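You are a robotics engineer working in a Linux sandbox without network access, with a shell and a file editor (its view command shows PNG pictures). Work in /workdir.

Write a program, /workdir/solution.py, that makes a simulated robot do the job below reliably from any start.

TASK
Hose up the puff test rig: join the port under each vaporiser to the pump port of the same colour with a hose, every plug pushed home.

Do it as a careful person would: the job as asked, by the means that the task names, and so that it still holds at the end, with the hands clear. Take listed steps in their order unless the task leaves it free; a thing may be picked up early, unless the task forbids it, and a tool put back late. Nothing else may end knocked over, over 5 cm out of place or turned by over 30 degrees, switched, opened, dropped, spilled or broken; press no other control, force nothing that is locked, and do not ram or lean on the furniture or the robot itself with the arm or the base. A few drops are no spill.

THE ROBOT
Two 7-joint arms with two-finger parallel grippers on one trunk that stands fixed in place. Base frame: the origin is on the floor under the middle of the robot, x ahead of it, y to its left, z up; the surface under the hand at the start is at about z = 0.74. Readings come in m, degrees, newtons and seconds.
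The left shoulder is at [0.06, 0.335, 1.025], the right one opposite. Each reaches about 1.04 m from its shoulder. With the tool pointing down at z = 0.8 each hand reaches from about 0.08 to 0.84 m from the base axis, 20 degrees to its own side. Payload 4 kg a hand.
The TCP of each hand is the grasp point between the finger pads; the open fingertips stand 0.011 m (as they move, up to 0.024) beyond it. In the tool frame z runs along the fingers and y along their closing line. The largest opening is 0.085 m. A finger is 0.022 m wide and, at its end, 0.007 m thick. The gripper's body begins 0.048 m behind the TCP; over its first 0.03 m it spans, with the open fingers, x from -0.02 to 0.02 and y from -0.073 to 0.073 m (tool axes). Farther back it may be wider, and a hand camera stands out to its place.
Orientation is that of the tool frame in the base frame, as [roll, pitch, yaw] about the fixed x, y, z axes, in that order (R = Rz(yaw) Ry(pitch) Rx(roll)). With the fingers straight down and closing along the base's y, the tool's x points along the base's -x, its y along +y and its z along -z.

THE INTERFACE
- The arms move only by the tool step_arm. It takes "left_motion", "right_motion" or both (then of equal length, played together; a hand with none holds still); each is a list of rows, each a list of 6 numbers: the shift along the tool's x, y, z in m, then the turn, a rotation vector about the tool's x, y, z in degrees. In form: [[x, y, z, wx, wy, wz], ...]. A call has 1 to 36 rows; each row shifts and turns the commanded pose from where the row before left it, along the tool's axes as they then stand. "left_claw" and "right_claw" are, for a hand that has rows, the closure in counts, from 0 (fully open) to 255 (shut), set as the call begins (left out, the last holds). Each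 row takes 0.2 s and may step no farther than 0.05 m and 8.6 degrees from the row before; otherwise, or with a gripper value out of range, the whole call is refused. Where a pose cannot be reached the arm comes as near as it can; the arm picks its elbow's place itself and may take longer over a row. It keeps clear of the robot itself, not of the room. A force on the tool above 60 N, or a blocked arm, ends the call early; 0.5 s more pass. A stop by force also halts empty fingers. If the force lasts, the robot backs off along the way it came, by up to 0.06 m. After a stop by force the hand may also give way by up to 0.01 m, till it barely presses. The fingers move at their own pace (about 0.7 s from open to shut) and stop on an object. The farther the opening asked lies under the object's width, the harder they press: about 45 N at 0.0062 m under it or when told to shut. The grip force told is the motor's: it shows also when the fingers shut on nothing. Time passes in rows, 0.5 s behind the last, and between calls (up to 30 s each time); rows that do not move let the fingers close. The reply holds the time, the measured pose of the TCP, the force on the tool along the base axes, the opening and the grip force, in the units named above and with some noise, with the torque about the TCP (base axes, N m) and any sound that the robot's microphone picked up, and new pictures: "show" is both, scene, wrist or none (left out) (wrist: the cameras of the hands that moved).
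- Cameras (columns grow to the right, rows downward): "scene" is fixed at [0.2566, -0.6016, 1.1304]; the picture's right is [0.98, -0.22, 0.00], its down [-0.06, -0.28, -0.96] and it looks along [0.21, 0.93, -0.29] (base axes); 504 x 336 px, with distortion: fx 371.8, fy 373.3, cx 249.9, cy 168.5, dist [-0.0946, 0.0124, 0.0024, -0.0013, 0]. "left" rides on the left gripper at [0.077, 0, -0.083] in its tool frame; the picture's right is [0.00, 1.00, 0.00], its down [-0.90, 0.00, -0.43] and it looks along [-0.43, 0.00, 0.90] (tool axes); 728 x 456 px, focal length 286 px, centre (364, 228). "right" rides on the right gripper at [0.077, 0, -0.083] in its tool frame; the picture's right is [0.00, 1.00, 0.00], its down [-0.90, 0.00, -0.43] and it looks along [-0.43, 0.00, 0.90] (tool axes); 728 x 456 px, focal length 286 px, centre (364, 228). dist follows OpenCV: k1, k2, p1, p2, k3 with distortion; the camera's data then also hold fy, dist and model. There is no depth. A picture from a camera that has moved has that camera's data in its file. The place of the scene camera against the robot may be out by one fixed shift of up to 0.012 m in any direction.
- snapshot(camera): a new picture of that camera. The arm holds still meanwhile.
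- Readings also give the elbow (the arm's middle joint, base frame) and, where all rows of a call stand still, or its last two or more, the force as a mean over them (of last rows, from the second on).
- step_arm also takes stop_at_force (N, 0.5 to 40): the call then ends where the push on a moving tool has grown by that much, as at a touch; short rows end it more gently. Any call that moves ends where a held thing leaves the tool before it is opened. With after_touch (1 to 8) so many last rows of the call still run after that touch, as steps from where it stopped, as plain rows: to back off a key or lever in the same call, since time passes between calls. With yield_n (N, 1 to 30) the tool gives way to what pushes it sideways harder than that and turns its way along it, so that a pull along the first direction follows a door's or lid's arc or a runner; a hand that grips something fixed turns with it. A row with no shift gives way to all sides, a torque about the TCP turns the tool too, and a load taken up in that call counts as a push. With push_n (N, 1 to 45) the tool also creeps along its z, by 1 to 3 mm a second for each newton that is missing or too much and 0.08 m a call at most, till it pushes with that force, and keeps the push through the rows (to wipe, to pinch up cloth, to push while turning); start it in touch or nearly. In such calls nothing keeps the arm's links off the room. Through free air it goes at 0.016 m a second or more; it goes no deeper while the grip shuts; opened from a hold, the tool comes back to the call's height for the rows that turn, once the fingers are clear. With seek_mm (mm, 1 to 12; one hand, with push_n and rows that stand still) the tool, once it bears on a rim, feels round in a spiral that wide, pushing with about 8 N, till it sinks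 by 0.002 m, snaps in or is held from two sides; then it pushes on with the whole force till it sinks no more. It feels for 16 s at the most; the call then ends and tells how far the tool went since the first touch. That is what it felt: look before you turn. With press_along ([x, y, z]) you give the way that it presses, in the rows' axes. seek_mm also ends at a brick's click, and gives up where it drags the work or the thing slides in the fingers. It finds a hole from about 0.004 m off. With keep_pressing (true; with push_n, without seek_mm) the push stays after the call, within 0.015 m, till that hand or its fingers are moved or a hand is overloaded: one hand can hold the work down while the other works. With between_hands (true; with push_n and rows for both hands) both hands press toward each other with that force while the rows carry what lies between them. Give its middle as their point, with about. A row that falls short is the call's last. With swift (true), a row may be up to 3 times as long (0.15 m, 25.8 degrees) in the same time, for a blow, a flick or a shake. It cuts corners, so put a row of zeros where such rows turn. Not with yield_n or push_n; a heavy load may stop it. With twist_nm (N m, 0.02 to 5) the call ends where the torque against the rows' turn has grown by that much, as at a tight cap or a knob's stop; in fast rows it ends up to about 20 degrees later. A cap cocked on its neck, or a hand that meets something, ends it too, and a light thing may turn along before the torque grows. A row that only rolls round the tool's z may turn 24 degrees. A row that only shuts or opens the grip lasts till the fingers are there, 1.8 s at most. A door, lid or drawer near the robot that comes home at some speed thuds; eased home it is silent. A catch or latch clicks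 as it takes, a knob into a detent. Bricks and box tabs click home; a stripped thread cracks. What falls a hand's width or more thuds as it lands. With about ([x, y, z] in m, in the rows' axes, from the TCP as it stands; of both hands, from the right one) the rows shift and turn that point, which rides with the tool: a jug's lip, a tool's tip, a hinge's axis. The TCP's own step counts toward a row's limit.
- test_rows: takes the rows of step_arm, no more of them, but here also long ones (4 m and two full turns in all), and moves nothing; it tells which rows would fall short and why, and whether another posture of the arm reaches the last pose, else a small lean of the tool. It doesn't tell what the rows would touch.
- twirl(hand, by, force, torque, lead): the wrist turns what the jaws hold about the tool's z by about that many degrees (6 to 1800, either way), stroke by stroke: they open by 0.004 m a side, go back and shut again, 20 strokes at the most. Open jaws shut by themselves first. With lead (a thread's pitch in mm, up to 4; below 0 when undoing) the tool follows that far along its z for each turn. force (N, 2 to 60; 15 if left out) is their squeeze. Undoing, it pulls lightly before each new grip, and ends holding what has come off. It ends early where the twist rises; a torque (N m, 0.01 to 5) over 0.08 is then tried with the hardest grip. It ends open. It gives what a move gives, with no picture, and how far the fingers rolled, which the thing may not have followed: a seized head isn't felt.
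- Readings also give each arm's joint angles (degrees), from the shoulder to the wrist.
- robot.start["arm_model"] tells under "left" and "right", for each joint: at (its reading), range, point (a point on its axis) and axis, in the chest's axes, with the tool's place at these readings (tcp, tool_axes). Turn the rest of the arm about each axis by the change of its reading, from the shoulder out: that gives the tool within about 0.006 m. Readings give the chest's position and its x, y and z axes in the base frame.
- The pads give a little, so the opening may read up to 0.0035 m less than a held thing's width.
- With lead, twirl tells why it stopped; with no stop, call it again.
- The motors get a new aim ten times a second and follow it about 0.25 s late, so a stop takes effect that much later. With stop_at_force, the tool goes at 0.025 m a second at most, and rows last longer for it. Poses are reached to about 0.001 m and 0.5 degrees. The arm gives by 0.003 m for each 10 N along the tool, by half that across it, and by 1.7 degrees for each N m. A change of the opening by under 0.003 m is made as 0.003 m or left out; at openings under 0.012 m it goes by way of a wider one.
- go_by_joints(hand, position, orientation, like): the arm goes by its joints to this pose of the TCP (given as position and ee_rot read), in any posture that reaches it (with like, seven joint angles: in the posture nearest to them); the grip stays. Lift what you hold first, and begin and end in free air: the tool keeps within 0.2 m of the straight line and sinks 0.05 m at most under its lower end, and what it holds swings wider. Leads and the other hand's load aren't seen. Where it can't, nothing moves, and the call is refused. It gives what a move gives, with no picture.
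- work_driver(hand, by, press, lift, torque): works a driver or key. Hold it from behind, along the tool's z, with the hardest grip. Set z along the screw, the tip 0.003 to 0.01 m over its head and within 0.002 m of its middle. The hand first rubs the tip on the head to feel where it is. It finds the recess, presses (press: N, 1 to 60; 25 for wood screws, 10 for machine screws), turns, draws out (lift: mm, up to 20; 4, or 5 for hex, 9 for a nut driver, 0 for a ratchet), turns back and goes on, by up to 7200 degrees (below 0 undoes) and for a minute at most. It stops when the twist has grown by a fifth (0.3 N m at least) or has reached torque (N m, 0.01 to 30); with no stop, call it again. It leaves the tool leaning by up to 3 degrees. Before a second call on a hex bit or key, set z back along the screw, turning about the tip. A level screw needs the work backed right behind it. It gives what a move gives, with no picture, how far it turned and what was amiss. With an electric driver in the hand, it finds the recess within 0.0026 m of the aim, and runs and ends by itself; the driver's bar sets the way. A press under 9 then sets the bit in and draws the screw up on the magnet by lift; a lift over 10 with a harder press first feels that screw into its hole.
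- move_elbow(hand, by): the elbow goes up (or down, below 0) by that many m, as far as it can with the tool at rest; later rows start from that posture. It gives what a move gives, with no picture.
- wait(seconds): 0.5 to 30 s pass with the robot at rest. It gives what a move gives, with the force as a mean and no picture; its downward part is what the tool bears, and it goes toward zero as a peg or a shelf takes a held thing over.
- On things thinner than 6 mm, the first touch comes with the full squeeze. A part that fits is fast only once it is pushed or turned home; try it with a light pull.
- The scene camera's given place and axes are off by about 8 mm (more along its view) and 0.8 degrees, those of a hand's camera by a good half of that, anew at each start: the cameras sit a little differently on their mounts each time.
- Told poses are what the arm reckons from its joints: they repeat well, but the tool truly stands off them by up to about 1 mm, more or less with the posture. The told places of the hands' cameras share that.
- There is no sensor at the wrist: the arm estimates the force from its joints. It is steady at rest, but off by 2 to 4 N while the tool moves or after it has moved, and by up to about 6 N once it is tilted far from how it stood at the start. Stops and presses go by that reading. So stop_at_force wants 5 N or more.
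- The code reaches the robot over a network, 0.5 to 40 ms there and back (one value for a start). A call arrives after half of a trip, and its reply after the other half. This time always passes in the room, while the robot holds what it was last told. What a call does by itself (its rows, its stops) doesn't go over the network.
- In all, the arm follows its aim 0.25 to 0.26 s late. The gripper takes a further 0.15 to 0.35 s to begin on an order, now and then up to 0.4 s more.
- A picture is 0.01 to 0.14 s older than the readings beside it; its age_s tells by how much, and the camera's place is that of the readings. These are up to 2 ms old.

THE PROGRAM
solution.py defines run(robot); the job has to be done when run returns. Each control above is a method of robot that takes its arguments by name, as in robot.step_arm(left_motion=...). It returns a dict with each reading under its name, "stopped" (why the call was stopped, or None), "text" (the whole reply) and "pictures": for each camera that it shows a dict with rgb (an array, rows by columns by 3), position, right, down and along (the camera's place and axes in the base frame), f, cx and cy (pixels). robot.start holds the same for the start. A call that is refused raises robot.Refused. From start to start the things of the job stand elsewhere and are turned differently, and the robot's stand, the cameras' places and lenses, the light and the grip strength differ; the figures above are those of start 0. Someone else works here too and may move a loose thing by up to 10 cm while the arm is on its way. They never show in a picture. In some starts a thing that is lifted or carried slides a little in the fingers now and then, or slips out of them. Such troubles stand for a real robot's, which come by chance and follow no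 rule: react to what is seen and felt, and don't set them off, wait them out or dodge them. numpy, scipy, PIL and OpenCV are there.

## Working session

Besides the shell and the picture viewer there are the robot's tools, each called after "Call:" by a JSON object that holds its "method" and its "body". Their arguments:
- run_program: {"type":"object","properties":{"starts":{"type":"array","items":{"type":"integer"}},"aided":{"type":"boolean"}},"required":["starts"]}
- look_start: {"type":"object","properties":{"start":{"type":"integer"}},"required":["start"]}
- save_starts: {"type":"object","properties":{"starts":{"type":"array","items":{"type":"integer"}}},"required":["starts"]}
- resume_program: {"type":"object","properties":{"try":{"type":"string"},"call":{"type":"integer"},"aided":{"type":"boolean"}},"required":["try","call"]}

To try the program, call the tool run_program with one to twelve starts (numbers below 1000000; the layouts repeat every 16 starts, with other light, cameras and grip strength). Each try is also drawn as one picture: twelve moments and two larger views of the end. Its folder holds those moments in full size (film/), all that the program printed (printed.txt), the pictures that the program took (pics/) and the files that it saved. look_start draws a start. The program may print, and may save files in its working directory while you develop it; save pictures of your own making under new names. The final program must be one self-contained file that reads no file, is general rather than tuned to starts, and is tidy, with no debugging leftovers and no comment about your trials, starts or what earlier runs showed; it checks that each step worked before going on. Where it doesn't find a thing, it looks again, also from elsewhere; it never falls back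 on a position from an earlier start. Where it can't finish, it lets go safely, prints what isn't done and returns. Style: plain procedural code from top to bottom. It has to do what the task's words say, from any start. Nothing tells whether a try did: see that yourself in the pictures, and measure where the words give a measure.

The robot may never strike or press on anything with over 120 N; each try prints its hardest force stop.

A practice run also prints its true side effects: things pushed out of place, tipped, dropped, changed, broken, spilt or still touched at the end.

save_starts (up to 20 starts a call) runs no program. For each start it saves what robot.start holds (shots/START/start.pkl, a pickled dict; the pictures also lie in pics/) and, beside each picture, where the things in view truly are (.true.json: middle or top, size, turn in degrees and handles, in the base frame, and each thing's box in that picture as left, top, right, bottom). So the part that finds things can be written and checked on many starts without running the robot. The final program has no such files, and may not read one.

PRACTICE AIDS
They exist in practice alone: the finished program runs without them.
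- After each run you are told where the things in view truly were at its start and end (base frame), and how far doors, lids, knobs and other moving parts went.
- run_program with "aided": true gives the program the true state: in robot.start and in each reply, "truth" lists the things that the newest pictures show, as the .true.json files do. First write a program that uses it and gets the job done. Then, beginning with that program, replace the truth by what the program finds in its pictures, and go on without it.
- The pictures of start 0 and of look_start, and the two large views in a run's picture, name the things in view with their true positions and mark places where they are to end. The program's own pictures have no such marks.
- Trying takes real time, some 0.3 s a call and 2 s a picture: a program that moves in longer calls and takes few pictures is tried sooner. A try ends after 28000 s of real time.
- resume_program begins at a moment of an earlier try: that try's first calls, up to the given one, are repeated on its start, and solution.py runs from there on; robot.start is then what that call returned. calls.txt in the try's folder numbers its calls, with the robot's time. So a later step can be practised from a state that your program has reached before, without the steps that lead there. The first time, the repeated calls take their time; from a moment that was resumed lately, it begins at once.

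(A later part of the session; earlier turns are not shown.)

```bash
cd /workdir && sed -n 1,520p sol.py
```

```text
"""Hoses up the puff test rig: joins each vaporiser's port to the pump port of the same colour.

The hand cameras find the ports and the loose hoses. Each hose is taken by its two plugs, one in each hand,
and both are set into their bores and pushed till they snap. Lengths are in m, angles in degrees, forces in N.
"""
from itertools import product

import cv2
import numpy as np
from scipy.ndimage import map_coordinates
from scipy.optimize import least_squares, linear_sum_assignment, minimize
from scipy.spatial.transform import Rotation as Rot

TABLE = 0.74
PORT_HEIGHT, PORT_PITCH = 0.045, 0.036
BODY, TIP, FERRULE = 0.024, 0.012, 0.009        # lengths of a plug's parts
FLATS, CORNERS = 0.013, 0.015                   # widths of its hexagonal body
HOSE = 0.40                                     # length of a hose between its plugs
SPAN = 0.438                                    # from plug centre to plug centre when it is taut
FINGER = 0.0235                                 # how far the ends of nearly shut fingers stand beyond the TCP
ASTRIDE = 0.0205                                # opening in which the fingers pass over a plug
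LEAN = 20.0                                     # how far the fingers point toward the tip of a held plug
SET_BACK = 0.0045                               # how far behind its centre a plug is held
PIXEL = 0.001                                   # size of a pixel in the maps of the table
SIDE = {'left': 1, 'right': -1}
OTHER = {'left': 'right', 'right': 'left'}
AHEAD, UP = np.array([1.0, 0.0, 0.0]), np.array([0.0, 0.0, 1.0])
DOWN = np.diag([-1.0, 1.0, -1.0])
EDGE = np.array([-0.011, 0, FINGER - 0.008])    # the point of the fingers' front edge that shoves a plug


# Geometry

def heading(yaw):
    yaw = np.radians(yaw)
    return np.stack([np.cos(yaw), np.sin(yaw), np.zeros_like(yaw)], -1)


def angle_gap(a, b):
    return np.abs((a - b + 180) % 360 - 180)


def near(point, others, reach):
    return any(np.linalg.norm((point - other)[:2]) < reach for other in others)


def in_frame(points, origin, yaw):
    """Points as level distances along and across a heading."""
    return (points[:, :2] - origin[:2]) @ np.array([heading(yaw)[:2], heading(yaw + 90)[:2]]).T


def tool_axes(yaw=0.0, lean=0.0, roll=0.0):
    """Axes of a tool that points down and, by the lean, toward the heading yaw."""
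    return Rot.from_euler('ZXY', [yaw, roll, -lean], degrees=True).as_matrix() @ DOWN


def reachable_yaw(hand, yaw):
    """The same yaw, counted on past a half turn the way that this hand's wrist can go."""
    return SIDE[hand] * ((SIDE[hand] * yaw + 45) % 360 - 45)


def angles_of(hand, axes):
    yaw, roll, pitch = Rot.from_matrix(axes @ DOWN).as_euler('ZXY', degrees=True)
    return np.array([reachable_yaw(hand, yaw), -pitch, roll])


def pose_of(cell, hand):
    return np.array(cell['now'][hand + '_position']), Rot.from_euler('xyz', cell['now'][hand + '_ee_rot'], degrees=True).as_matrix()


def height_of(cell, hand):
    """How far the lowest corner of the fingers is over the table."""
    position, axes = pose_of(cell, hand)
    return position[2] + FINGER * axes[2, 2] - 0.011 * abs(axes[2, 0]) - TABLE


# Moving

def play(cell, rows, still=2, show='none', **options):
    """Plays each hand's rows and some that stand still, in as many calls as it takes."""
    rows = {hand: [[float(v) for v in row] for row in motion] + [[0.0] * 6] * still for hand, motion in rows.items()}
    count = len(next(iter(rows.values())))
    for first in range(0, count, 36):
        motions = {hand + '_motion': motion[first:first + 36] for hand, motion in rows.items()}
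        cell['now'] = cell['robot'].step_arm(show=show if first + 36 >= count else 'none', **motions, **options)
        if cell['now']['stopped']:
            break
    return cell['now']


def go(cell, goals, step=0.04, **options):
    """Moves the hands straight to their goals, each a position and angles (yaw, lean, roll)."""
    ways, count = {}, 1
    for hand, (position, angles) in goals.items():
        start, axes = pose_of(cell, hand)
        ways[hand] = np.r_[start, angles_of(hand, axes)], np.r_[position, reachable_yaw(hand, angles[0]), angles[1:]]
        change = ways[hand][1] - ways[hand][0]
        count = max(count, np.linalg.norm(change[:3]) / step, np.linalg.norm(change[3:]) / 6.5)
    rows = {}
    for hand, way in ways.items():
        poses = [(pose[:3], tool_axes(*pose[3:])) for pose in np.linspace(*way, int(np.ceil(count)) + 1)]
        rows[hand] = [np.r_[a.T @ (q - p), Rot.from_matrix(a.T @ b).as_rotvec(degrees=True)] for (p, a), (q, b) in zip(poses, poses[1:])]
    return play(cell, rows, **options)


def nudge(cell, shifts, step=0.04, **options):
    """Shifts the hands along the base axes without turning them."""
    count = max(1, int(np.ceil(max(np.linalg.norm(shift) for shift in shifts.values()) / step)))
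    return play(cell, {hand: [np.r_[pose_of(cell, hand)[1].T @ shift / count, 0, 0, 0]] * count for hand, shift in shifts.items()}, **options)


def claws(hands, opening):
    return {hand + '_claw': int(round(np.interp(opening, [0, 0.0257, 0.085], [255, 180, 0]))) for hand in hands}


def grip(cell, hands, opening):
    play(cell, {hand: [] for hand in hands}, still=5, **claws(hands, opening))


def rise(cell, hands, height=0.16):
    nudge(cell, {hand: UP * max(0.001, height - height_of(cell, hand)) for hand in hands}, step=0.03, still=0)


def stand_by(cell, busy, apart=0.3):
    """Goals that keep a hand with nothing to do out of the other's way."""
    return {hand: (cell['middle'] + [-0.15, side * apart, 0.22], (side * 30, 10, 0)) for hand, side in SIDE.items() if hand not in busy}


def joint_angles_for(robot, hand, position, axes):
    """Joint angles that put the tool at a pose with the elbow up and the wrist free to turn outward."""
    model, usual = robot.start['arm_model'][hand], np.array([0, 40, -30, 100, 30, 40, 120.0])
    angles = usual.copy()
    for _ in range(40):
        turned, shifted, points, shafts = np.eye(3), np.array(robot.start['chest position'], float), [], []
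        for zero, point, axis, angle in zip(model['at'], model['point'], model['axis'], angles):
            points.append(turned @ point + shifted)
            shafts.append(turned @ axis)
            turn = Rot.from_rotvec((angle - zero) * np.array(axis), degrees=True).as_matrix()
            turned, shifted = turned @ turn, turned @ (point - turn @ point) + shifted
        tcp = turned @ model['tcp'] + shifted
        miss = np.r_[position - tcp, 0.3 * Rot.from_matrix(axes @ np.array(model['tool_axes']) @ turned.T).as_rotvec()]
        slopes = np.vstack([np.cross(shafts, tcp - np.array(points)).T, 0.3 * np.array(shafts).T])
        inverse = slopes.T @ np.linalg.inv(slopes @ slopes.T + 1e-4 * np.eye(6))
        change = inverse @ miss + (np.eye(7) - inverse @ slopes)[:, 2] * 0.3 * np.radians(usual[2] - angles[2])
        angles += np.degrees(change) / max(1, np.abs(change).max() / 0.3)
    return angles


def ready_posture(cell):
    """Brings both arms into their working posture; one that the other is in the way of goes second."""
    robot, waiting = cell['robot'], ['right', 'left']
    for hand in waiting * 2:
        position, axes = np.array([0.45, 0.03 + SIDE[hand] * 0.19, 1.0]), tool_axes(SIDE[hand] * 15, 15)
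        if hand in waiting:
            try:
                cell['now'] = robot.go_by_joints(hand=hand, position=position.tolist(), like=joint_angles_for(robot, hand, position, axes).tolist(),
                                                 orientation=Rot.from_matrix(axes).as_euler('xyz', degrees=True).tolist())
            except robot.Refused:
                continue
            if not cell['now']['stopped']:
                waiting.remove(hand)
    return not waiting


# Pictures

def camera(picture, mount=np.zeros(6)):
    """A picture with its camera's place, corrected by how the camera is turned and shifted on its mount."""
    axes = np.array([picture['right'], picture['down'], picture['along']], float).T
    return {'rgb': picture['rgb'], 'at': picture['position'] + axes @ mount[3:], 'axes': axes @ Rot.from_rotvec(mount[:3]).as_matrix(),
            'f': picture['f'], 'centre': np.array([picture['cx'], picture['cy']]) - 0.5}


def hand_camera(cell, hand):
    return camera(cell['now']['pictures'][hand], cell['mount'][hand])


def project(cam, points):
    local = (np.asarray(points) - cam['at']) @ cam['axes']
    return cam['centre'] + cam['f'] * local[..., :2] / np.maximum(local[..., 2:], 1e-3)


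def on_level(cam, pixel, z):
    ray = cam['axes'] @ [*((pixel - cam['centre']) / cam['f']), 1]
    return cam['at'] + ray * (z - cam['at'][2]) / min(ray[2], -1e-3)


def sample(image, pixels):
    return map_coordinates(image, [pixels[..., 1].ravel(), pixels[..., 0].ravel()], order=1, mode='nearest').reshape(pixels.shape[:-1])


def map_value(view, name, points):
    return sample(view[name], (points[..., :2] - view['origin']) / PIXEL)


# Finding the rig

def find_ports(cam):
    """The empty ports in a picture: coloured discs with a dark bore."""
    hsv = cv2.cvtColor(cv2.GaussianBlur(cam['rgb'].astype(np.float32) / 255, (0, 0), 0.7), cv2.COLOR_RGB2HSV)
    chroma = hsv[..., 1] * hsv[..., 2]
    ports = []
    for least in (0.4, 0.52, 0.3):
        mask = ((hsv[..., 1] > least) & (chroma > 0.25 * least)).astype(np.uint8)
        for contour in cv2.findContours(mask, cv2.RETR_LIST, cv2.CHAIN_APPROX_NONE)[0]:
            if not 24 < len(contour) < 400:
                continue
            (u, v), (a, b), angle = cv2.fitEllipse(contour)
            if not a > max(7, 0.3 * b) or abs(cv2.contourArea(contour) / (np.pi * a * b / 4) - 1) > 0.025:
                continue
            if near(np.array([u, v]), [port['pixel'] for port in ports], a / 2):
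                continue
            box = np.s_[max(0, int(v - b / 2)):int(v + b / 2) + 2, max(0, int(u - b / 2)):int(u + b / 2) + 2]
            vv, uu = np.indices(mask.shape)[(slice(None), *box)]
            c, s, _ = heading(angle)
            radius = 2 * np.hypot(((uu - u) * c + (vv - v) * s) / a, ((vv - v) * c - (uu - u) * s) / b)
            ring, bore = (radius > 0.55) & (radius < 0.85), radius < 0.22
            if not bore.any() or mask[box][ring].mean() < 0.9:
                continue
            colour = np.median(chroma[box][ring])
            if np.median(chroma[box][bore]) > 0.7 * colour or np.median(hsv[box][..., 2][bore]) > np.median(hsv[box][..., 2][ring]):
                continue
            weight = np.clip((0.85 * colour - chroma[box]) / (0.5 * colour), 0, 1) * (radius < 0.55)
            pixel = np.array([(weight * uu).sum(), (weight * vv).sum()]) / weight.sum()
            hue = np.degrees(np.angle(np.exp(1j * np.radians(hsv[box][..., 0][ring])).mean())) % 360
            ports.append({'pixel': pixel, 'hue': hue, 'at': on_level(cam, pixel, TABLE + PORT_HEIGHT)})
    return ports


def find_rows(cam):
    """Rows of five evenly spaced ports of five colours."""
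    ports = find_ports(cam)
    spots = np.array([port['at'] for port in ports])
    rows = []
    for first, last in product(spots, spots):
        step = (last - first) / 4
        if step[1] > 0 and abs(np.linalg.norm(step) / PORT_PITCH - 1) < 0.2:
            gaps = np.linalg.norm(first + np.arange(5)[:, None, None] * step - spots, axis=2)
            hues = np.array([ports[i]['hue'] for i in gaps.argmin(1)])
            if gaps.min(1).max() < 0.005 and np.sort(angle_gap(hues[:, None], hues), 1)[:, 1].min() > 20:
                rows.append({'ports': spots[gaps.argmin(1)], 'hues': hues})
    return rows


def row_ports(x, y, z, yaw, pitch):
    return [x, y, z] + np.outer(np.arange(5) - 2, heading(np.degrees(yaw) + 90)) * pitch


def fit_row(pictures, row):
    """The row's place and the camera's seat on its mount that agree best with all the pictures; None if they do not agree."""
    seen = []
    for picture in pictures:
        for port in find_ports(camera(picture)):
            i = angle_gap(row['hues'], port['hue']).argmin()
            if angle_gap(row['hues'][i], port['hue']) < 20 and np.linalg.norm(port['at'] - row['ports'][i]) < 0.05:
                seen.append((picture, i, port['pixel']))

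    def misses(x):
        ports = row_ports(*x[6:])
        return np.concatenate([project(camera(picture, x[:6]), ports[i]) - pixel for picture, i, pixel in seen] + [x[:6] / 0.02])

    step = (row['ports'][4] - row['ports'][0]) / 4
    guess = np.r_[np.zeros(6), row['ports'].mean(0), np.arctan2(-step[0], step[1]), np.linalg.norm(step)]
    fit = least_squares(misses, guess, loss='soft_l1', f_scale=0.5, x_scale=0.01)
    dbg('survey', len(seen), round(np.sqrt(np.mean(fit.fun ** 2)), 2), fit.x[6:].round(4))
    if len(seen) < 12 or np.percentile(np.abs(fit.fun), 80) > 1.0:
        return None
    return {'mount': fit.x[:6], 'ports': row_ports(*fit.x[6:]), 'yaw': np.degrees(fit.x[9]), 'hues': row['hues']}


def survey_rig(cell, rows, farther):
    """Views each row from six sides with the hand that will serve it; tells whether that fixed the ports' places."""
    sides = [(0.06, 0.09, 0, 40, 0), (0.05, 0.06, 45, 20, 0), (0.05, 0.07, 20, 5, 20),
             (0.04, 0.08, 15, -10, 0), (0.05, 0.06, -20, 15, -15), (0.045, 0.04, 5, 20, 0)]
    pictures = []
    for back, up, yaw, lean, roll in sides:
        goals = {hand: (rows[hand]['ports'][2] + [-back - farther, side * 0.03, up + farther], (side * yaw, lean, -side * roll))
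                 for hand, side in SIDE.items()}
        pictures.append(go(cell, goals, show='wrist')['pictures'])
    rows = {hand: fit_row([pair[hand] for pair in pictures], rows[hand]) for hand in SIDE}
    if not all(rows.values()):
        return False
    plate, block = ((-0.003, -0.112, -0.045), (0.1, 0.112, -0.042)), ((0, -0.097, -0.045), (0.1, 0.097, 0.021))
    top = (0.013, -0.097, 0), (0.1, 0.097, 0.125)
    cell['boxes'] = [(row['ports'][2].copy(), Rot.from_euler('z', row['yaw'], degrees=True).as_matrix(), np.array(low), np.array(high))
                     for row in rows.values() for low, high in (plate, block, top)]
    cell['rows'], cell['mount'] = rows, {hand: row['mount'] for hand, row in rows.items()}
    cell['middle'] = np.mean([row['ports'][2] for row in rows.values()], 0)
    dbg_cell(cell)
    return True


def find_rig(cell):
    """Looks from one place after another till both rows of ports are found and surveyed; each hand gets the row on its side."""
    rows = []
    for i, (x, y, lean) in enumerate([(0.46, 0.06, 35), (0.44, -0.04, 42), (0.44, 0.16, 42), (0.36, 0.06, 30), (0.48, 0.06, 45)] * 2):
        now = go(cell, {hand: ([x, y + side * 0.14, 0.94], (0, lean, 0)) for hand, side in SIDE.items()}, show='wrist', **claws(SIDE, 0.085))
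        for hand in SIDE:
            for row in find_rows(camera(now['pictures'][hand])):
                if not near(row['ports'][2], [other['ports'][2] for other in rows], 0.1):
                    rows.append(row)
        if len(rows) == 2 and survey_rig(cell, dict(zip(SIDE, sorted(rows, key=lambda row: -row['ports'][2, 1]))), 0.002 * i):
            return True
        if len(rows) >= 2:
            rows = []
    return False


# Finding the hoses

def top_view(cell, cam, centre, half):
    """A picture as a map of the table: how much lighter than the table each spot is, and which spots it shows."""
    origin, level = centre[:2] - half, TABLE + 0.004
    xs, ys = (origin[i] + np.arange(int(2 * half[i] / PIXEL)) * PIXEL for i in (0, 1))
    uv = project(cam, np.stack([*np.meshgrid(xs, ys), np.full((len(ys), len(xs)), level)], -1)).astype(np.float32)
    grey = cam['rgb'].astype(np.float32).mean(2)
    flat = cv2.remap(grey, uv[..., 0], uv[..., 1], cv2.INTER_LINEAR, borderMode=cv2.BORDER_REPLICATE)
    known = ((uv > 0) & (uv < grey.shape[::-1])).all(2).astype(np.uint8)
    for middle, axes, low, high in cell['boxes']:
        corners = middle + np.array(list(product(*zip(low, high)))) @ axes.T
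        rays = corners - cam['at']
        hidden = np.vstack([corners, cam['at'] + rays * (level - cam['at'][2]) / np.minimum(rays[:, 2:], -0.02)])
        cv2.fillConvexPoly(known, cv2.convexHull(((hidden[:, :2] - origin) / PIXEL).astype(np.int32)), 0)
    usual = np.median(flat[known > 0]) if known.any() else 128.0
    small = cv2.resize(np.where(known & (flat > 0.5 * usual), flat, usual), None, fx=0.25, fy=0.25, interpolation=cv2.INTER_NEAREST)
    ground = cv2.GaussianBlur(cv2.medianBlur(small.astype(np.uint8), 15).astype(np.float32), (0, 0), 2)
    ground = cv2.resize(ground, flat.shape[::-1]) + 1
    light = np.where(known, np.maximum(cv2.GaussianBlur(flat, (0, 0), 0.8) / ground - 1, -0.1), 0).astype(np.float32)
    smooth = cv2.GaussianBlur(cam['rgb'].astype(np.float32), (0, 0), 0.7)
    warm = (smooth[..., :2].mean(2) - smooth[..., 2]) / (smooth.mean(2) + 20)
    return {'origin': origin, 'light': light, 'ground': ground, 'known': known, 'cam': cam, 'grey': smooth.mean(2), 'warm': warm}


def plug_likeness(view, x, y, yaw, gap):
    """How well the outline, the two brass ends and the warm white body of a plug that lies there show in the picture."""
    cam, along, across = view['cam'], heading(yaw), heading(yaw + 90)
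    centre = np.array([x, y, TABLE + FLATS / 2])
    section = [(-CORNERS / 2, 0), (-CORNERS / 4, FLATS / 2), (CORNERS / 4, FLATS / 2), (CORNERS / 2, 0)]
    corners = np.array([centre + s * BODY / 2 * along + t * across + z * UP for s in (-1, 1) for t, z in section])
    hull = cv2.convexHull(project(cam, corners).astype(np.float32))[:, 0].astype(float)
    sides = np.roll(hull, -1, 0) - hull
    lengths = np.linalg.norm(sides, axis=1) + 1e-9
    out = gap * (sides / lengths[:, None]) @ [[0, -1], [1, 0]]
    points = hull[:, None] + sides[:, None] * np.linspace(0.1, 0.9, 7)[:, None]
    step = sample(view['grey'], points - out[:, None]) - sample(view['grey'], points + out[:, None])
    outline = np.tanh(step / map_value(view, 'ground', centre) / 0.3).mean(1) @ lengths / lengths.sum()
    spots = centre + np.outer([-20, -18, -16, -8, -4, 0, 4, 8, 16, 18, 20], 0.001 * along)
    spots[3:8] += UP * 0.004
    widths = np.outer([6, 6, 6, 10, 10, 10, 10, 10, 6, 6, 6], 0.001 * across)
    warm = [sample(view['warm'], project(cam, spots + k * widths)) for k in (-0.3, 0, 0.3, -1, 1)]
    warm = np.mean(warm[:3], 0) - np.mean(warm[3:], 0)
    return 0.5 * outline + 0.3 * np.tanh(np.r_[warm[:3], warm[8:]] / 0.1).mean() + 0.2 * np.tanh(warm[3:8] / 0.06).mean()


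def fit_plug(view, xy, yaw):
    """The plug that fits the picture best near a first guess; its yaw points away from its hose."""
    scale = view['cam']['f'] / np.linalg.norm(view['cam']['at'] - [*xy, TABLE])
    place, unit = np.array([*xy, yaw]), np.array([0.0015, 0.0015, 5])
    for gap in (max(2.0, 0.002 * scale), 1.3):
        best = minimize(lambda change: -plug_likeness(view, *(place + change * unit), gap), np.zeros(3), method='Nelder-Mead',
                        options={'initial_simplex': np.vstack([np.zeros(3), np.eye(3)]), 'xatol': 0.07, 'fatol': 0.01})
        place = place + best.x * unit
    centre, yaw = np.array([*place[:2], TABLE + FLATS / 2]), place[2]
    tails = np.array([(BODY / 2 + FERRULE) * heading(yaw) + np.outer(np.linspace(0.003, 0.02, 8), heading(yaw + bend)) for bend in range(-16, 17, 8)])
    ahead, behind = (map_value(view, 'light', centre + side * tails).clip(0, 0.3).mean(1).max() for side in (1, -1))
    return {'at': centre, 'yaw': (yaw + (0 if ahead > behind else 180)) % 360 - 180, 'score': -best.fun}


def find_plugs(view):
    white = cv2.resize(np.clip(view['light'] / 0.2, 0, 1), None, fx=0.5, fy=0.5, interpolation=cv2.INTER_AREA)
    yy, xx = np.mgrid[-11:12, -11:12] * 2 * PIXEL
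    yaws, fits = np.arange(0, 180, 15.0), []
    for c, s, _ in heading(yaws):
        along, across = np.abs(xx * c + yy * s), np.abs(yy * c - xx * s)
        body = (along < BODY / 2) & (across < FLATS / 2)
        around = (along < BODY / 2 + 0.008) & (across < 0.013) & ((across > 0.009) | ((along > BODY / 2 + 0.003) & (across > 0.004)))
        fits.append(cv2.filter2D(white, -1, (body / body.sum() - 0.7 * around / around.sum()).astype(np.float32)))
    best, turn = np.max(fits, 0), np.argmax(fits, 0)
    peaks = np.argwhere((best > 0.5) & (best == cv2.dilate(best, np.ones((7, 7)))))
    plugs = [fit_plug(view, view['origin'] + (2 * np.array([j, i]) + 0.5) * PIXEL, yaws[turn[i, j]])
             for i, j in sorted(peaks, key=lambda peak: -best[tuple(peak)])[:25]]
    return [plug for plug in plugs if plug['score'] > 0.5]


def plugged_in(cell, cam, plug):
    """Whether what looks like a plug on the table is one that sits in a port, or something behind the rig's face."""
    seen = on_level(cam, project(cam, plug['at']), TABLE + PORT_HEIGHT)
    seats = [cell['rows'][hand]['ports'][port] - 0.014 * AHEAD for hand, port in cell['filled']]
    return near(seen, seats, 0.016) or plug['at'][0] > cell['middle'][0] + 0.05


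def ridge_map(views, divide):
    """One map of the thin light lines on the table, from each hand's view on its own side of y = divide."""
    left, right = views['left'], views['right']
    ys = left['origin'][1] + np.arange(left['light'].shape[0])[:, None] * PIXEL
    share = np.clip(0.5 + (ys - divide) / 0.02, 0.001, 0.999)
    a, b = share * left['known'], (1 - share) * right['known']
    light = ((a * left['light'] + b * right['light']) / (a + b + 1e-9)).astype(np.float32)
    ridge = cv2.GaussianBlur(light, (0, 0), 1.0) - 0.7 * cv2.GaussianBlur(light, (0, 0), 4.0)
    return {'origin': left['origin'], 'ridge': np.clip(ridge / (0.35 * np.percentile(light, 98.5) + 0.02), 0, 1.2)}


def trace_hose(table, plug, plugs):
    """Follows the hose from a plug; gives, for each other plug that it may end at, the cost and the path."""
    step, bends, rear = 0.005, np.array([-15, -9, -4, 0, 4, 9, 15.0]), BODY / 2 + FERRULE
    spots = np.array([plug['at'] - rear * heading(plug['yaw'])])
    yaws, costs, paths = np.array([plug['yaw'] + 180]), np.zeros(1), spots[:, None]
    ends = {}
    for length in np.arange(step, 1.07 * HOSE, step):
        yaws = (yaws[:, None] + bends).ravel()
        parent = np.repeat(np.arange(len(spots)), len(bends))
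        spots = spots[parent] + step * heading(yaws)
        seen = (map_value(table, 'ridge', spots) + map_value(table, 'ridge', spots - step / 2 * heading(yaws))) / 2
        costs = (costs[:, None] + (bends / 15) ** 2).ravel() + 2 * np.clip(1 - seen, 0, 1) ** 2
        order = np.argsort(costs)
        bins = np.column_stack([spots[order, :2] / 0.003, yaws[order] / 8]).round()
        keep = order[np.sort(np.unique(bins @ [1e6, 1e3, 1], return_index=True)[1])[:250]]
        spots, yaws, costs = spots[keep], yaws[keep], costs[keep]
        paths = np.concatenate([paths[parent[keep]], spots[:, None]], 1)
        for k, other in enumerate(plugs):
            if other is not plug and length > 0.9 * HOSE:
                miss = np.linalg.norm(spots - other['at'] + rear * heading(other['yaw']), axis=1)
                total = costs + (miss / 0.003) ** 2 + (angle_gap(yaws, other['yaw']) / 12) ** 2 + ((length - HOSE) / 0.006) ** 2
                if total.min() < ends.get(k, (np.inf,))[0]:
                    ends[k] = total.min(), paths[total.argmin()]
    return ends


def pair_up(costs, free, alone=40):
    """The cheapest way to pair the plugs, as its cost and the pairs; a plug may stay alone at a price."""
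    if len(free) < 2:
        return alone * len(free), []
    first, rest = free[0], free[1:]
    total, pairs = pair_up(costs, rest)
    best = total + alone, pairs
    for other in rest:
        if costs[first, other] < 2 * alone:
            total, pairs = pair_up(costs, [k for k in rest if k != other])
            best = min(best, (total + costs[first, other], pairs + [(first, other)]))
    return best


def hose_points(table, plugs):
    """The points of the table that are covered by hose."""
    points = table['origin'] + np.argwhere(table['ridge'] > 0.65)[:, ::-1] * PIXEL
    for plug, (height, width) in product(plugs, [(0.004, 0.0085), (0.009, 0.0085), (FLATS, 0.006)]):
        shown = plug['at'] + (plug['at'] - plug['eye']) * (height - 0.004) / (plug['eye'][2] - TABLE)
        points = points[(np.abs(in_frame(points, shown, plug['yaw'])) > (0.026, width)).any(1)]
    return points


def read_table(cell, divide):
    """The loose plugs in the newest pictures, which of them share a hose, and where hoses lie. A port seen empty is noted as such."""
    views = {hand: top_view(cell, hand_camera(cell, hand), cell['middle'] - 0.16 * AHEAD, np.array([0.2, 0.42])) for hand in SIDE}
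    for hand, view in views.items():
        bores = [port['pixel'] for port in find_ports(view['cam'])]
        for port, pixel in enumerate(project(view['cam'], cell['rows'][hand]['ports'])):
            if near(pixel, bores, 6):
                dbg_if((hand, port) in cell['filled'], 'NOTE port empty', hand, port)
                cell['filled'].pop((hand, port), None)
    plugs = []
    for hand, view in views.items():
        for plug in find_plugs(view):
            own_side = SIDE[hand] * (plug['at'][1] - divide) > -0.005
            if own_side and not plugged_in(cell, view['cam'], plug) and not near(plug['at'], [other['at'] for other in plugs], 0.011):
                plugs.append({**plug, 'eye': view['cam']['at'], 'hose': None})
    table = ridge_map(views, divide)
    traces = [trace_hose(table, plug, plugs) for plug in plugs]
    costs = np.full((len(plugs), len(plugs)), np.inf)
    for i, trace in enumerate(traces):
        for k, (cost, _) in trace.items():
            if not any(near(plugs[i]['at'], pair, 0.012) and near(plugs[k]['at'], pair, 0.012) for pair in cell['strangers']):
                costs[i, k] = cost
    hoses = []
    for i, k in pair_up(np.minimum(costs, costs.T), list(range(len(plugs))))[1]:
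        plugs[i]['hose'] = plugs[k]['hose'] = (traces[i][k] if costs[i, k] <= costs[k, i] else traces[k][i])[1]
        hoses.append(dict(zip(SIDE, sorted((plugs[i], plugs[k]), key=lambda plug: -plug['at'][1]))))
    dbg('plugs', *['%.0f,%.0f,%.0f(%.2f)' % (*(1000 * p['at'][:2]), p['yaw'], p['score']) for p in plugs], 'pairs', [(i, k, round(min(costs[i, k], costs[k, i]))) for i, k in pair_up(np.minimum(costs, costs.T), list(range(len(plugs))))[1]])
    return {'plugs': plugs, 'hoses': hoses, 'litter': hose_points(table, plugs)}


def look_over(cell, first):
    """Looks down on the table, from one place after another till all that is not plugged in is accounted for; gives the best look."""
    places = [(0.104, 0, 0.23, -8), (0.14, 0.055, 0.22, 0), (0.14, -0.055, 0.22, 0), (0.07, 0.02, 0.27, -14)]
    looks = []
    for back, aside, height, lean in np.roll(places, -first, axis=0):
        x, y = cell['middle'][:2] + [-back, aside]
        go(cell, {hand: ([x, y + side * 0.13, TABLE + height], (0, lean, 0)) for hand, side in SIDE.items()}, show='wrist', **claws(SIDE, ASTRIDE))
        scene = read_table(cell, y)
        missing = abs(10 - len(cell['filled']) - len(scene['plugs'])) + abs(len(unstarted(cell)) - len(scene['hoses']))
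        looks.append((missing, scene))
        if not missing:
            break
    return min(looks, key=lambda look: look[0])[1]


# Where the fingers can go

def litter_around(scene, plug, spot):
    """The points of the table near a spot that are covered by hoses and plugs, but for this plug and its hose."""
    points = scene['litter'][np.linalg.norm(scene['litter'] - spot[:2], axis=1) < 0.14]
    own = plug['at'] - np.outer(np.linspace(0, 0.035, 8), heading(plug['yaw']))
    own = own if plug['hose'] is None else np.vstack([own, plug['hose']])
    points = points[np.linalg.norm(points[:, None] - own[:, :2], axis=2).min(1) > 0.006]
    shape = np.array([(a, b) for a in np.arange(-0.021, 0.0245, 0.0015) for b in np.linspace(-1, 1, 7) * (0.007 if abs(a) < 0.0125 else 0.0035)])
    bodies = [other['at'][:2] + in_frame(shape, np.zeros(2), -other['yaw']) for other in scene['plugs'] if other is not plug]
    return np.vstack([points, *bodies])


def gripper_shell(opening):
    """Points on the outside of a gripper and its camera, in the tool's axes."""
    zs = np.array([-0.16, -0.079, -0.078, -0.0665, -0.0275, -0.0135, FINGER])
    xs = np.array([0.048, 0.048, 0.02, 0.02, 0.019, 0.011, 0.011])
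    ys = np.array([0.048, 0.048, 0.062, 0.062, 0.034, 0.008, 0.007]) + opening * np.array([0, 0, 0.1, 0.1, 0.4, 0.5, 0.5])
    rim = np.array([(a, b) for a in np.linspace(-1, 1, 5) for b in np.linspace(-1, 1, 9) if max(abs(a), abs(b)) == 1])
    rings = [(rim * (np.interp(z, zs, xs), np.interp(z, zs, ys)), z) for z in np.r_[zs, np.arange(-0.15, 0.02, 0.008)]]
    rings.append((rim * (0.025, 0.045) + (0.08, 0), -0.075))
    return np.vstack([np.column_stack([ring, np.full(len(rim), z)]) for ring, z in rings])
```

```bash
cd /workdir && sed -n 520,760p sol.py
```

```text
SHELLS = {opening: gripper_shell(opening) for opening in (0, ASTRIDE)}


def clear_of_rig(cell, pose, margin, opening):
    points = pose[0] + SHELLS[opening] @ tool_axes(*pose[1]).T
    plugs = [(cell['rows'][hand]['ports'][port], np.eye(3), np.array([-0.05, -0.007, -0.007]), np.array([0, 0.007, 0.007]))
             for hand, port in cell['filled']]
    for centre, axes, low, high in cell['boxes'] + plugs:
        local = (points - centre) @ axes
        if ((local > low - margin) & (local < high + margin)).all(1).any():
            return False
    return True


def under_hoses(cell, point):
    """Whether a point lies where the plugged hoses run through the air."""
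    ys = [cell['rows'][hand]['ports'][port, 1] for hand, port in cell['filled']]
    return bool(ys) and point[0] > cell['middle'][0] - 0.12 and min(ys) - 0.015 < point[1] < max(ys) + 0.015


def grasp_pose(plug, height):
    """The pose in which the fingers stand astride the rear of a plug with their ends that far over the table."""
    ends = plug['at'] - SET_BACK * heading(plug['yaw'])
    ends[2] = TABLE + height + 0.011 * np.sin(np.radians(LEAN))
    return ends - FINGER * tool_axes(plug['yaw'], LEAN)[:, 2], (plug['yaw'], LEAN, 0)


def in_the_way(litter, plug, spare):
    """How much lies where the fingers have to come down."""
    along, across = in_frame(litter, plug['at'], plug['yaw']).T
    return np.sum((along > -0.02 - spare) & (along < 0.006 + spare) & (np.abs(across) < 0.0155 + spare))


def graspable(cell, litter, hand, plug, spare=0.0):
    return (-20 < SIDE[hand] * reachable_yaw(hand, plug['yaw']) < 290 and not near(plug['at'], cell['awkward'], 0.007 + spare)
            and in_the_way(litter, plug, spare) < 6 and clear_of_rig(cell, grasp_pose(plug, 0), 0.003 + 2 * spare, ASTRIDE))


def pushing_pose(cell, scene, litter, hand, plug, way):
    """The most upright pose of the shut fingers beside a plug from which they can push it that way; they stay above any hose there."""
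    others = [other['at'] for other in scene['plugs'] if other is not plug]
    yaws = SIDE[hand] * np.arange((SIDE[hand] * plug['yaw'] + 20) % 90 - 20, 250, 90)
    for tilt, gap, back, yaw in product((0, 8, 16, 24), (0.005, 0.002), (0.004, 0.012), yaws):
        upright = tool_axes(yaw)
        half = upright @ (np.round(way @ upright) * [0.011, 0.007, 0])
        corner = plug['at'] - back * heading(plug['yaw']) - (CORNERS / 2 + gap + tilt * 0.00006) * way
        over_hose = (np.abs(in_frame(litter, corner - half, yaw)) < (0.013, 0.009)).all(1).any()
        corner[2] = TABLE + (0.0055 if over_hose else 0.0015)
        tipped = Rot.from_rotvec(tilt * np.cross(UP, way), degrees=True).as_matrix()
        pose = corner - tipped @ (half - FINGER * UP), angles_of(hand, tipped @ upright)
        if not near(corner - half, others, 0.018) and clear_of_rig(cell, pose, 0.002, 0):
            return pose
    return None


def plan_push(cell, scene, litter, hand, plug):
    """The easiest push to the side that frees a plug for the fingers: its effort, the fingers' pose and their shift."""
    plans = [(np.inf, None, None)]
    for bearing in (plug['yaw'] + 90, plug['yaw'] - 90):
        way = heading(bearing)
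        pose = pushing_pose(cell, scene, litter, hand, plug, way)
        along, across = in_frame(litter, plug['at'], bearing).T
        for reach in np.arange(0.008, 0.1, 0.004) if pose else []:
            moved = {**plug, 'at': plug['at'] + reach * way}
            x, y, _ = moved['at'] - cell['middle']
            on_table = x > -0.26 and abs(y) < max(0.28, abs(plug['at'][1] - cell['middle'][1]) + 0.01)
            if on_table and graspable(cell, litter[:0], hand, moved, 0.004):
                swept = np.sum((along > 0) & (along < reach + 0.007) & (np.abs(across) < 0.02))
                effort = reach + 0.1 * (swept > 20) + 0.1 * min(1, in_the_way(litter, moved, 0.004) / 20)
                plans.append((effort, pose, (reach + 0.005) * way))
    return min(plans, key=lambda plan: plan[0])


def free_place(scene, plug, wish, yaw):
    """The place near the wished one where a plug can best be laid down and taken up again."""
    litter = litter_around(scene, plug, wish)
    places = [{'at': wish + [x, y, 0], 'yaw': yaw} for x in np.arange(-0.03, 0.051, 0.005) for y in (-0.012, 0, 0.012)]
    return min(places, key=lambda place: in_the_way(litter, place, 0.006) + 200 * np.linalg.norm(place['at'] - wish))


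def free_lane(cell, scene, plugs, aside=0.0):
    """Places for the two ends of a hose that is to lie straight along the front of the table."""
    middle = np.array([cell['middle'][0] - 0.215, cell['middle'][1] + aside, TABLE + FLATS / 2])
    return {hand: free_place(scene, plugs.get(hand) or plugs[OTHER[hand]], middle + [0, side * 0.2, 0], side * 90.0) for hand, side in SIDE.items()}


# Handling the hoses; held gives for each hand where the centre of its plug sits in the tool

def holds(cell, hand):
    return FLATS - 0.0015 < cell['now'][hand + '_grip_width'] < CORNERS + 0.0015


def centre_of(cell, hand, held):
    position, axes = pose_of(cell, hand)
    return position + axes @ held[hand]


def push_aside(cell, hand, pose, shift):
    """Sets the shut fingers down beside a plug and pushes it along the table."""
    position, angles = pose
    go(cell, {hand: (position + 0.16 * UP, angles), **stand_by(cell, [hand])}, still=0, **claws([hand], 0))
    go(cell, {hand: (position + 0.08 * UP, angles)}, step=0.03)
    touched = go(cell, {hand: pose}, step=0.005, stop_at_force=6)['stopped']
    dbg('NOTE push aside', hand, (1000 * shift).round(), 'tilt %.0f' % np.hypot(*angles[1:]), 'height %.1f' % (1000 * height_of(cell, hand)), 'over %.1f' % (1000 * (pose_of(cell, hand)[0][2] - position[2])))
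    if pose_of(cell, hand)[0][2] < position[2] + 0.005:
        nudge(cell, {hand: shift + (0.001 * UP if touched else 0)}, step=0.005, still=1, stop_at_force=12)
        nudge(cell, {hand: -0.002 * shift / np.linalg.norm(shift)}, still=0)
    rise(cell, [hand])


def look_closely(cell, hand, plug):
    """The plug as the hand's camera sees it from just above, or None if it no longer lies there."""
    seen = fit_plug(top_view(cell, hand_camera(cell, hand), plug['at'], np.array([0.06, 0.06])), plug['at'][:2], plug['yaw'])
    turn = (seen['yaw'] - plug['yaw'] + 90) % 180 - 90
    along, across = in_frame(seen['at'][None], plug['at'], plug['yaw'])[0]
    dbg('refit', hand, 'along %.1f across %.1f turn %.1f score %.2f' % (1000 * along, 1000 * across, turn, seen['score']))
    if seen['score'] < 0.45 or abs(along) > 0.007 or abs(across) > 0.005 or abs(turn) > 15:
        return None
    return {**plug, 'at': seen['at'] - (along + 0.0015) / 2 * heading(plug['yaw']), 'yaw': plug['yaw'] + 0.7 * turn}


def pick(cell, plugs):
    """Takes a plug with each of the hands; gives how they are held, or None with the hands up and empty."""
    go(cell, {**{hand: grasp_pose(plug, 0.16) for hand, plug in plugs.items()}, **stand_by(cell, plugs)}, still=0, **claws(plugs, ASTRIDE))
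    go(cell, {hand: grasp_pose(plug, 0.06) for hand, plug in plugs.items()}, step=0.03, show='wrist')
    seen = {hand: look_closely(cell, hand, plug) for hand, plug in plugs.items()}
    failed = [hand for hand in plugs if seen[hand] is None]
    if not failed:
        go(cell, {hand: grasp_pose(plug, 0.02) for hand, plug in seen.items()}, step=0.005, stop_at_force=8)
        for hand, plug in seen.items():
            go(cell, {hand: grasp_pose(plug, -0.006)}, step=0.004, still=0, stop_at_force=6)
        failed = [hand for hand in plugs if height_of(cell, hand) > 0.003]
    if not failed:
        nudge(cell, {hand: 0.0005 * UP for hand in plugs}, still=0)
        grip(cell, plugs, 0)
        failed = [hand for hand in plugs if not holds(cell, hand)]
    if failed:
        dbg('PICK FAILED', failed)
        cell['awkward'] += [plugs[hand]['at'] for hand in failed]
        grip(cell, plugs, ASTRIDE)
        rise(cell, plugs)
        return None
    poses = {hand: pose_of(cell, hand) for hand in plugs}
    return {hand: axes.T @ (seen[hand]['at'] - position) * [1, 0, 1] for hand, (position, axes) in poses.items()}


def carry(cell, held, places, **options):
    """Takes held plugs to their places, each a centre and a yaw; tells whether they are still held."""
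    goals = {hand: (centre - tool_axes(yaw, LEAN) @ held[hand], (yaw, LEAN, 0)) for hand, (centre, yaw) in places.items()}
    go(cell, goals, **{'step': 0.025, 'still': 0, **options})
    return all(holds(cell, hand) for hand in places)


def put_down(cell, places):
    """Lays what the hands hold on the table at these places, lets go and lifts the hands clear."""
    if any(not near(pose_of(cell, hand)[0], [place['at']], 0.04) for hand, place in places.items()):
        rise(cell, places, 0.09)
        go(cell, {hand: grasp_pose(place, 0.09) for hand, place in places.items()}, step=0.025, still=0)
    dbg('PUT DOWN', list(places))
    go(cell, {hand: grasp_pose(place, 0.03) for hand, place in places.items()}, step=0.025, still=0)
    for hand, place in places.items():
        go(cell, {hand: grasp_pose(place, 0.002)}, step=0.005, still=0, stop_at_force=6)
    grip(cell, places, ASTRIDE)
    rise(cell, places)


def lay_out(cell, scene, held, plug):
    """Draws a hose out by the one held end till it hangs free, and lays it straight along the front of the table."""
    (hand,), middle = held, cell['middle']
    side = SIDE[hand]
    lane = free_lane(cell, scene, {hand: plug}, side * 0.04)
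    go(cell, stand_by(cell, held, 0.45), still=0)
    out, hanging = middle + [-0.33, side * 0.22, 0.02], lane[OTHER[hand]]['at'] + [0, side * 0.02, SPAN]
    lifted = centre_of(cell, hand, held) + 0.03 * UP, angles_of(hand, pose_of(cell, hand)[1])[0]
    for place in (lifted, (out, side * 120), (hanging, side * 90)):
        if not carry(cell, held, {hand: place}, stop_at_force=10) or cell['now']['stopped']:
            dbg('NOTE lay out broke off')
            put_down(cell, {hand: plug})
            return
    play(cell, {hand: []}, still=10)
    dbg_picture(cell)
    carry(cell, held, {hand: (lane[hand]['at'] + 0.04 * UP, side * 90)}, step=0.02)
    put_down(cell, {hand: lane[hand]})


def drop_job(cell, scene, held, plugs, job):
    """Frees the hands when a hose could not be plugged in, so that it lies well for the next try."""
    idle = [hand for hand in held if (hand, job[hand]) in cell['filled'] or cell['now'][hand + '_grip_width'] < 0.003]
    busy = [hand for hand in held if hand not in idle]
    dbg('NOTE drop job', 'idle', idle)
    if idle:
        grip(cell, idle, ASTRIDE + 0.002)
        rise(cell, idle)
        go(cell, stand_by(cell, busy), still=0)
    if len(busy) == 2:
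        put_down(cell, free_lane(cell, scene, plugs))
    elif busy:
        hand, side = busy[0], SIDE[busy[0]]
        if (OTHER[hand], job[OTHER[hand]]) in cell['filled']:
            wish = cell['rows'][OTHER[hand]]['ports'][job[OTHER[hand]]] + [-0.2, side * 0.28, 0]
            put_down(cell, {hand: free_place(scene, plugs[hand], wish, side * 90.0)})
        elif near(centre_of(cell, hand, held), [plugs[hand]['at']], 0.04):
            put_down(cell, {hand: plugs[hand]})
        else:
            lay_out(cell, scene, {hand: held[hand]}, plugs[hand])


# Plugging in

def before_port(cell, hand, port, gap, over=0.0):
    """The place of a plug whose tip stands that far off a port."""
    row = cell['rows'][hand]
    bore = np.array([*row['ports'][port, :2], TABLE + PORT_HEIGHT])
    return bore - (gap + TIP + BODY / 2) * heading(row['yaw']) + over * UP, row['yaw']


def depth_in(cell, hand, port, held):
    centre, yaw = before_port(cell, hand, port, 0)
    return (centre_of(cell, hand, held) - centre) @ heading(yaw)


def correct_aim(cell, hand, port, held):
    """Corrects a port's place by how far its bore shows off the middle of the gap between the fingers."""
    cam, row = hand_camera(cell, hand), cell['rows'][hand]
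    offsets, across = np.arange(-0.014, 0.014, 0.0002), heading(row['yaw'] + 90)
    lines = row['ports'][port] + np.outer(offsets, across) + np.outer([0.0005, 0.0012, 0.002], UP)[:, None]
    hsv = cv2.cvtColor(cam['rgb'].astype(np.float32) / 255, cv2.COLOR_RGB2HSV)
    colour = sample(hsv[..., 1] * hsv[..., 2] * np.cos(np.radians(hsv[..., 0] - row['hues'][port])), project(cam, lines)).mean(0)
    edges = offsets[np.flatnonzero(np.diff(colour > 0.5 * np.percentile(colour, 85)))]
    dbg_if(len(edges) != 4, 'NOTE no aim', hand, len(edges))
    if len(edges) == 4:
        centre = centre_of(cell, hand, held)
        parallax = 0.21 * (cam['at'] - centre) @ across
        miss = edges @ [0.5, -0.5, -0.5, 0.5] + parallax
        dbg('AIM', hand, '%.1f' % (1000 * miss))
        row['ports'][port] += np.clip((centre - row['ports'][port]) @ across - miss, -0.004, 0.004) * across


def press(cell, hand, point, force, twist=False, **options):
    """Pushes a point of the tool toward the rig while the hand gives way to the sides; tells whether a plug snapped in."""
```

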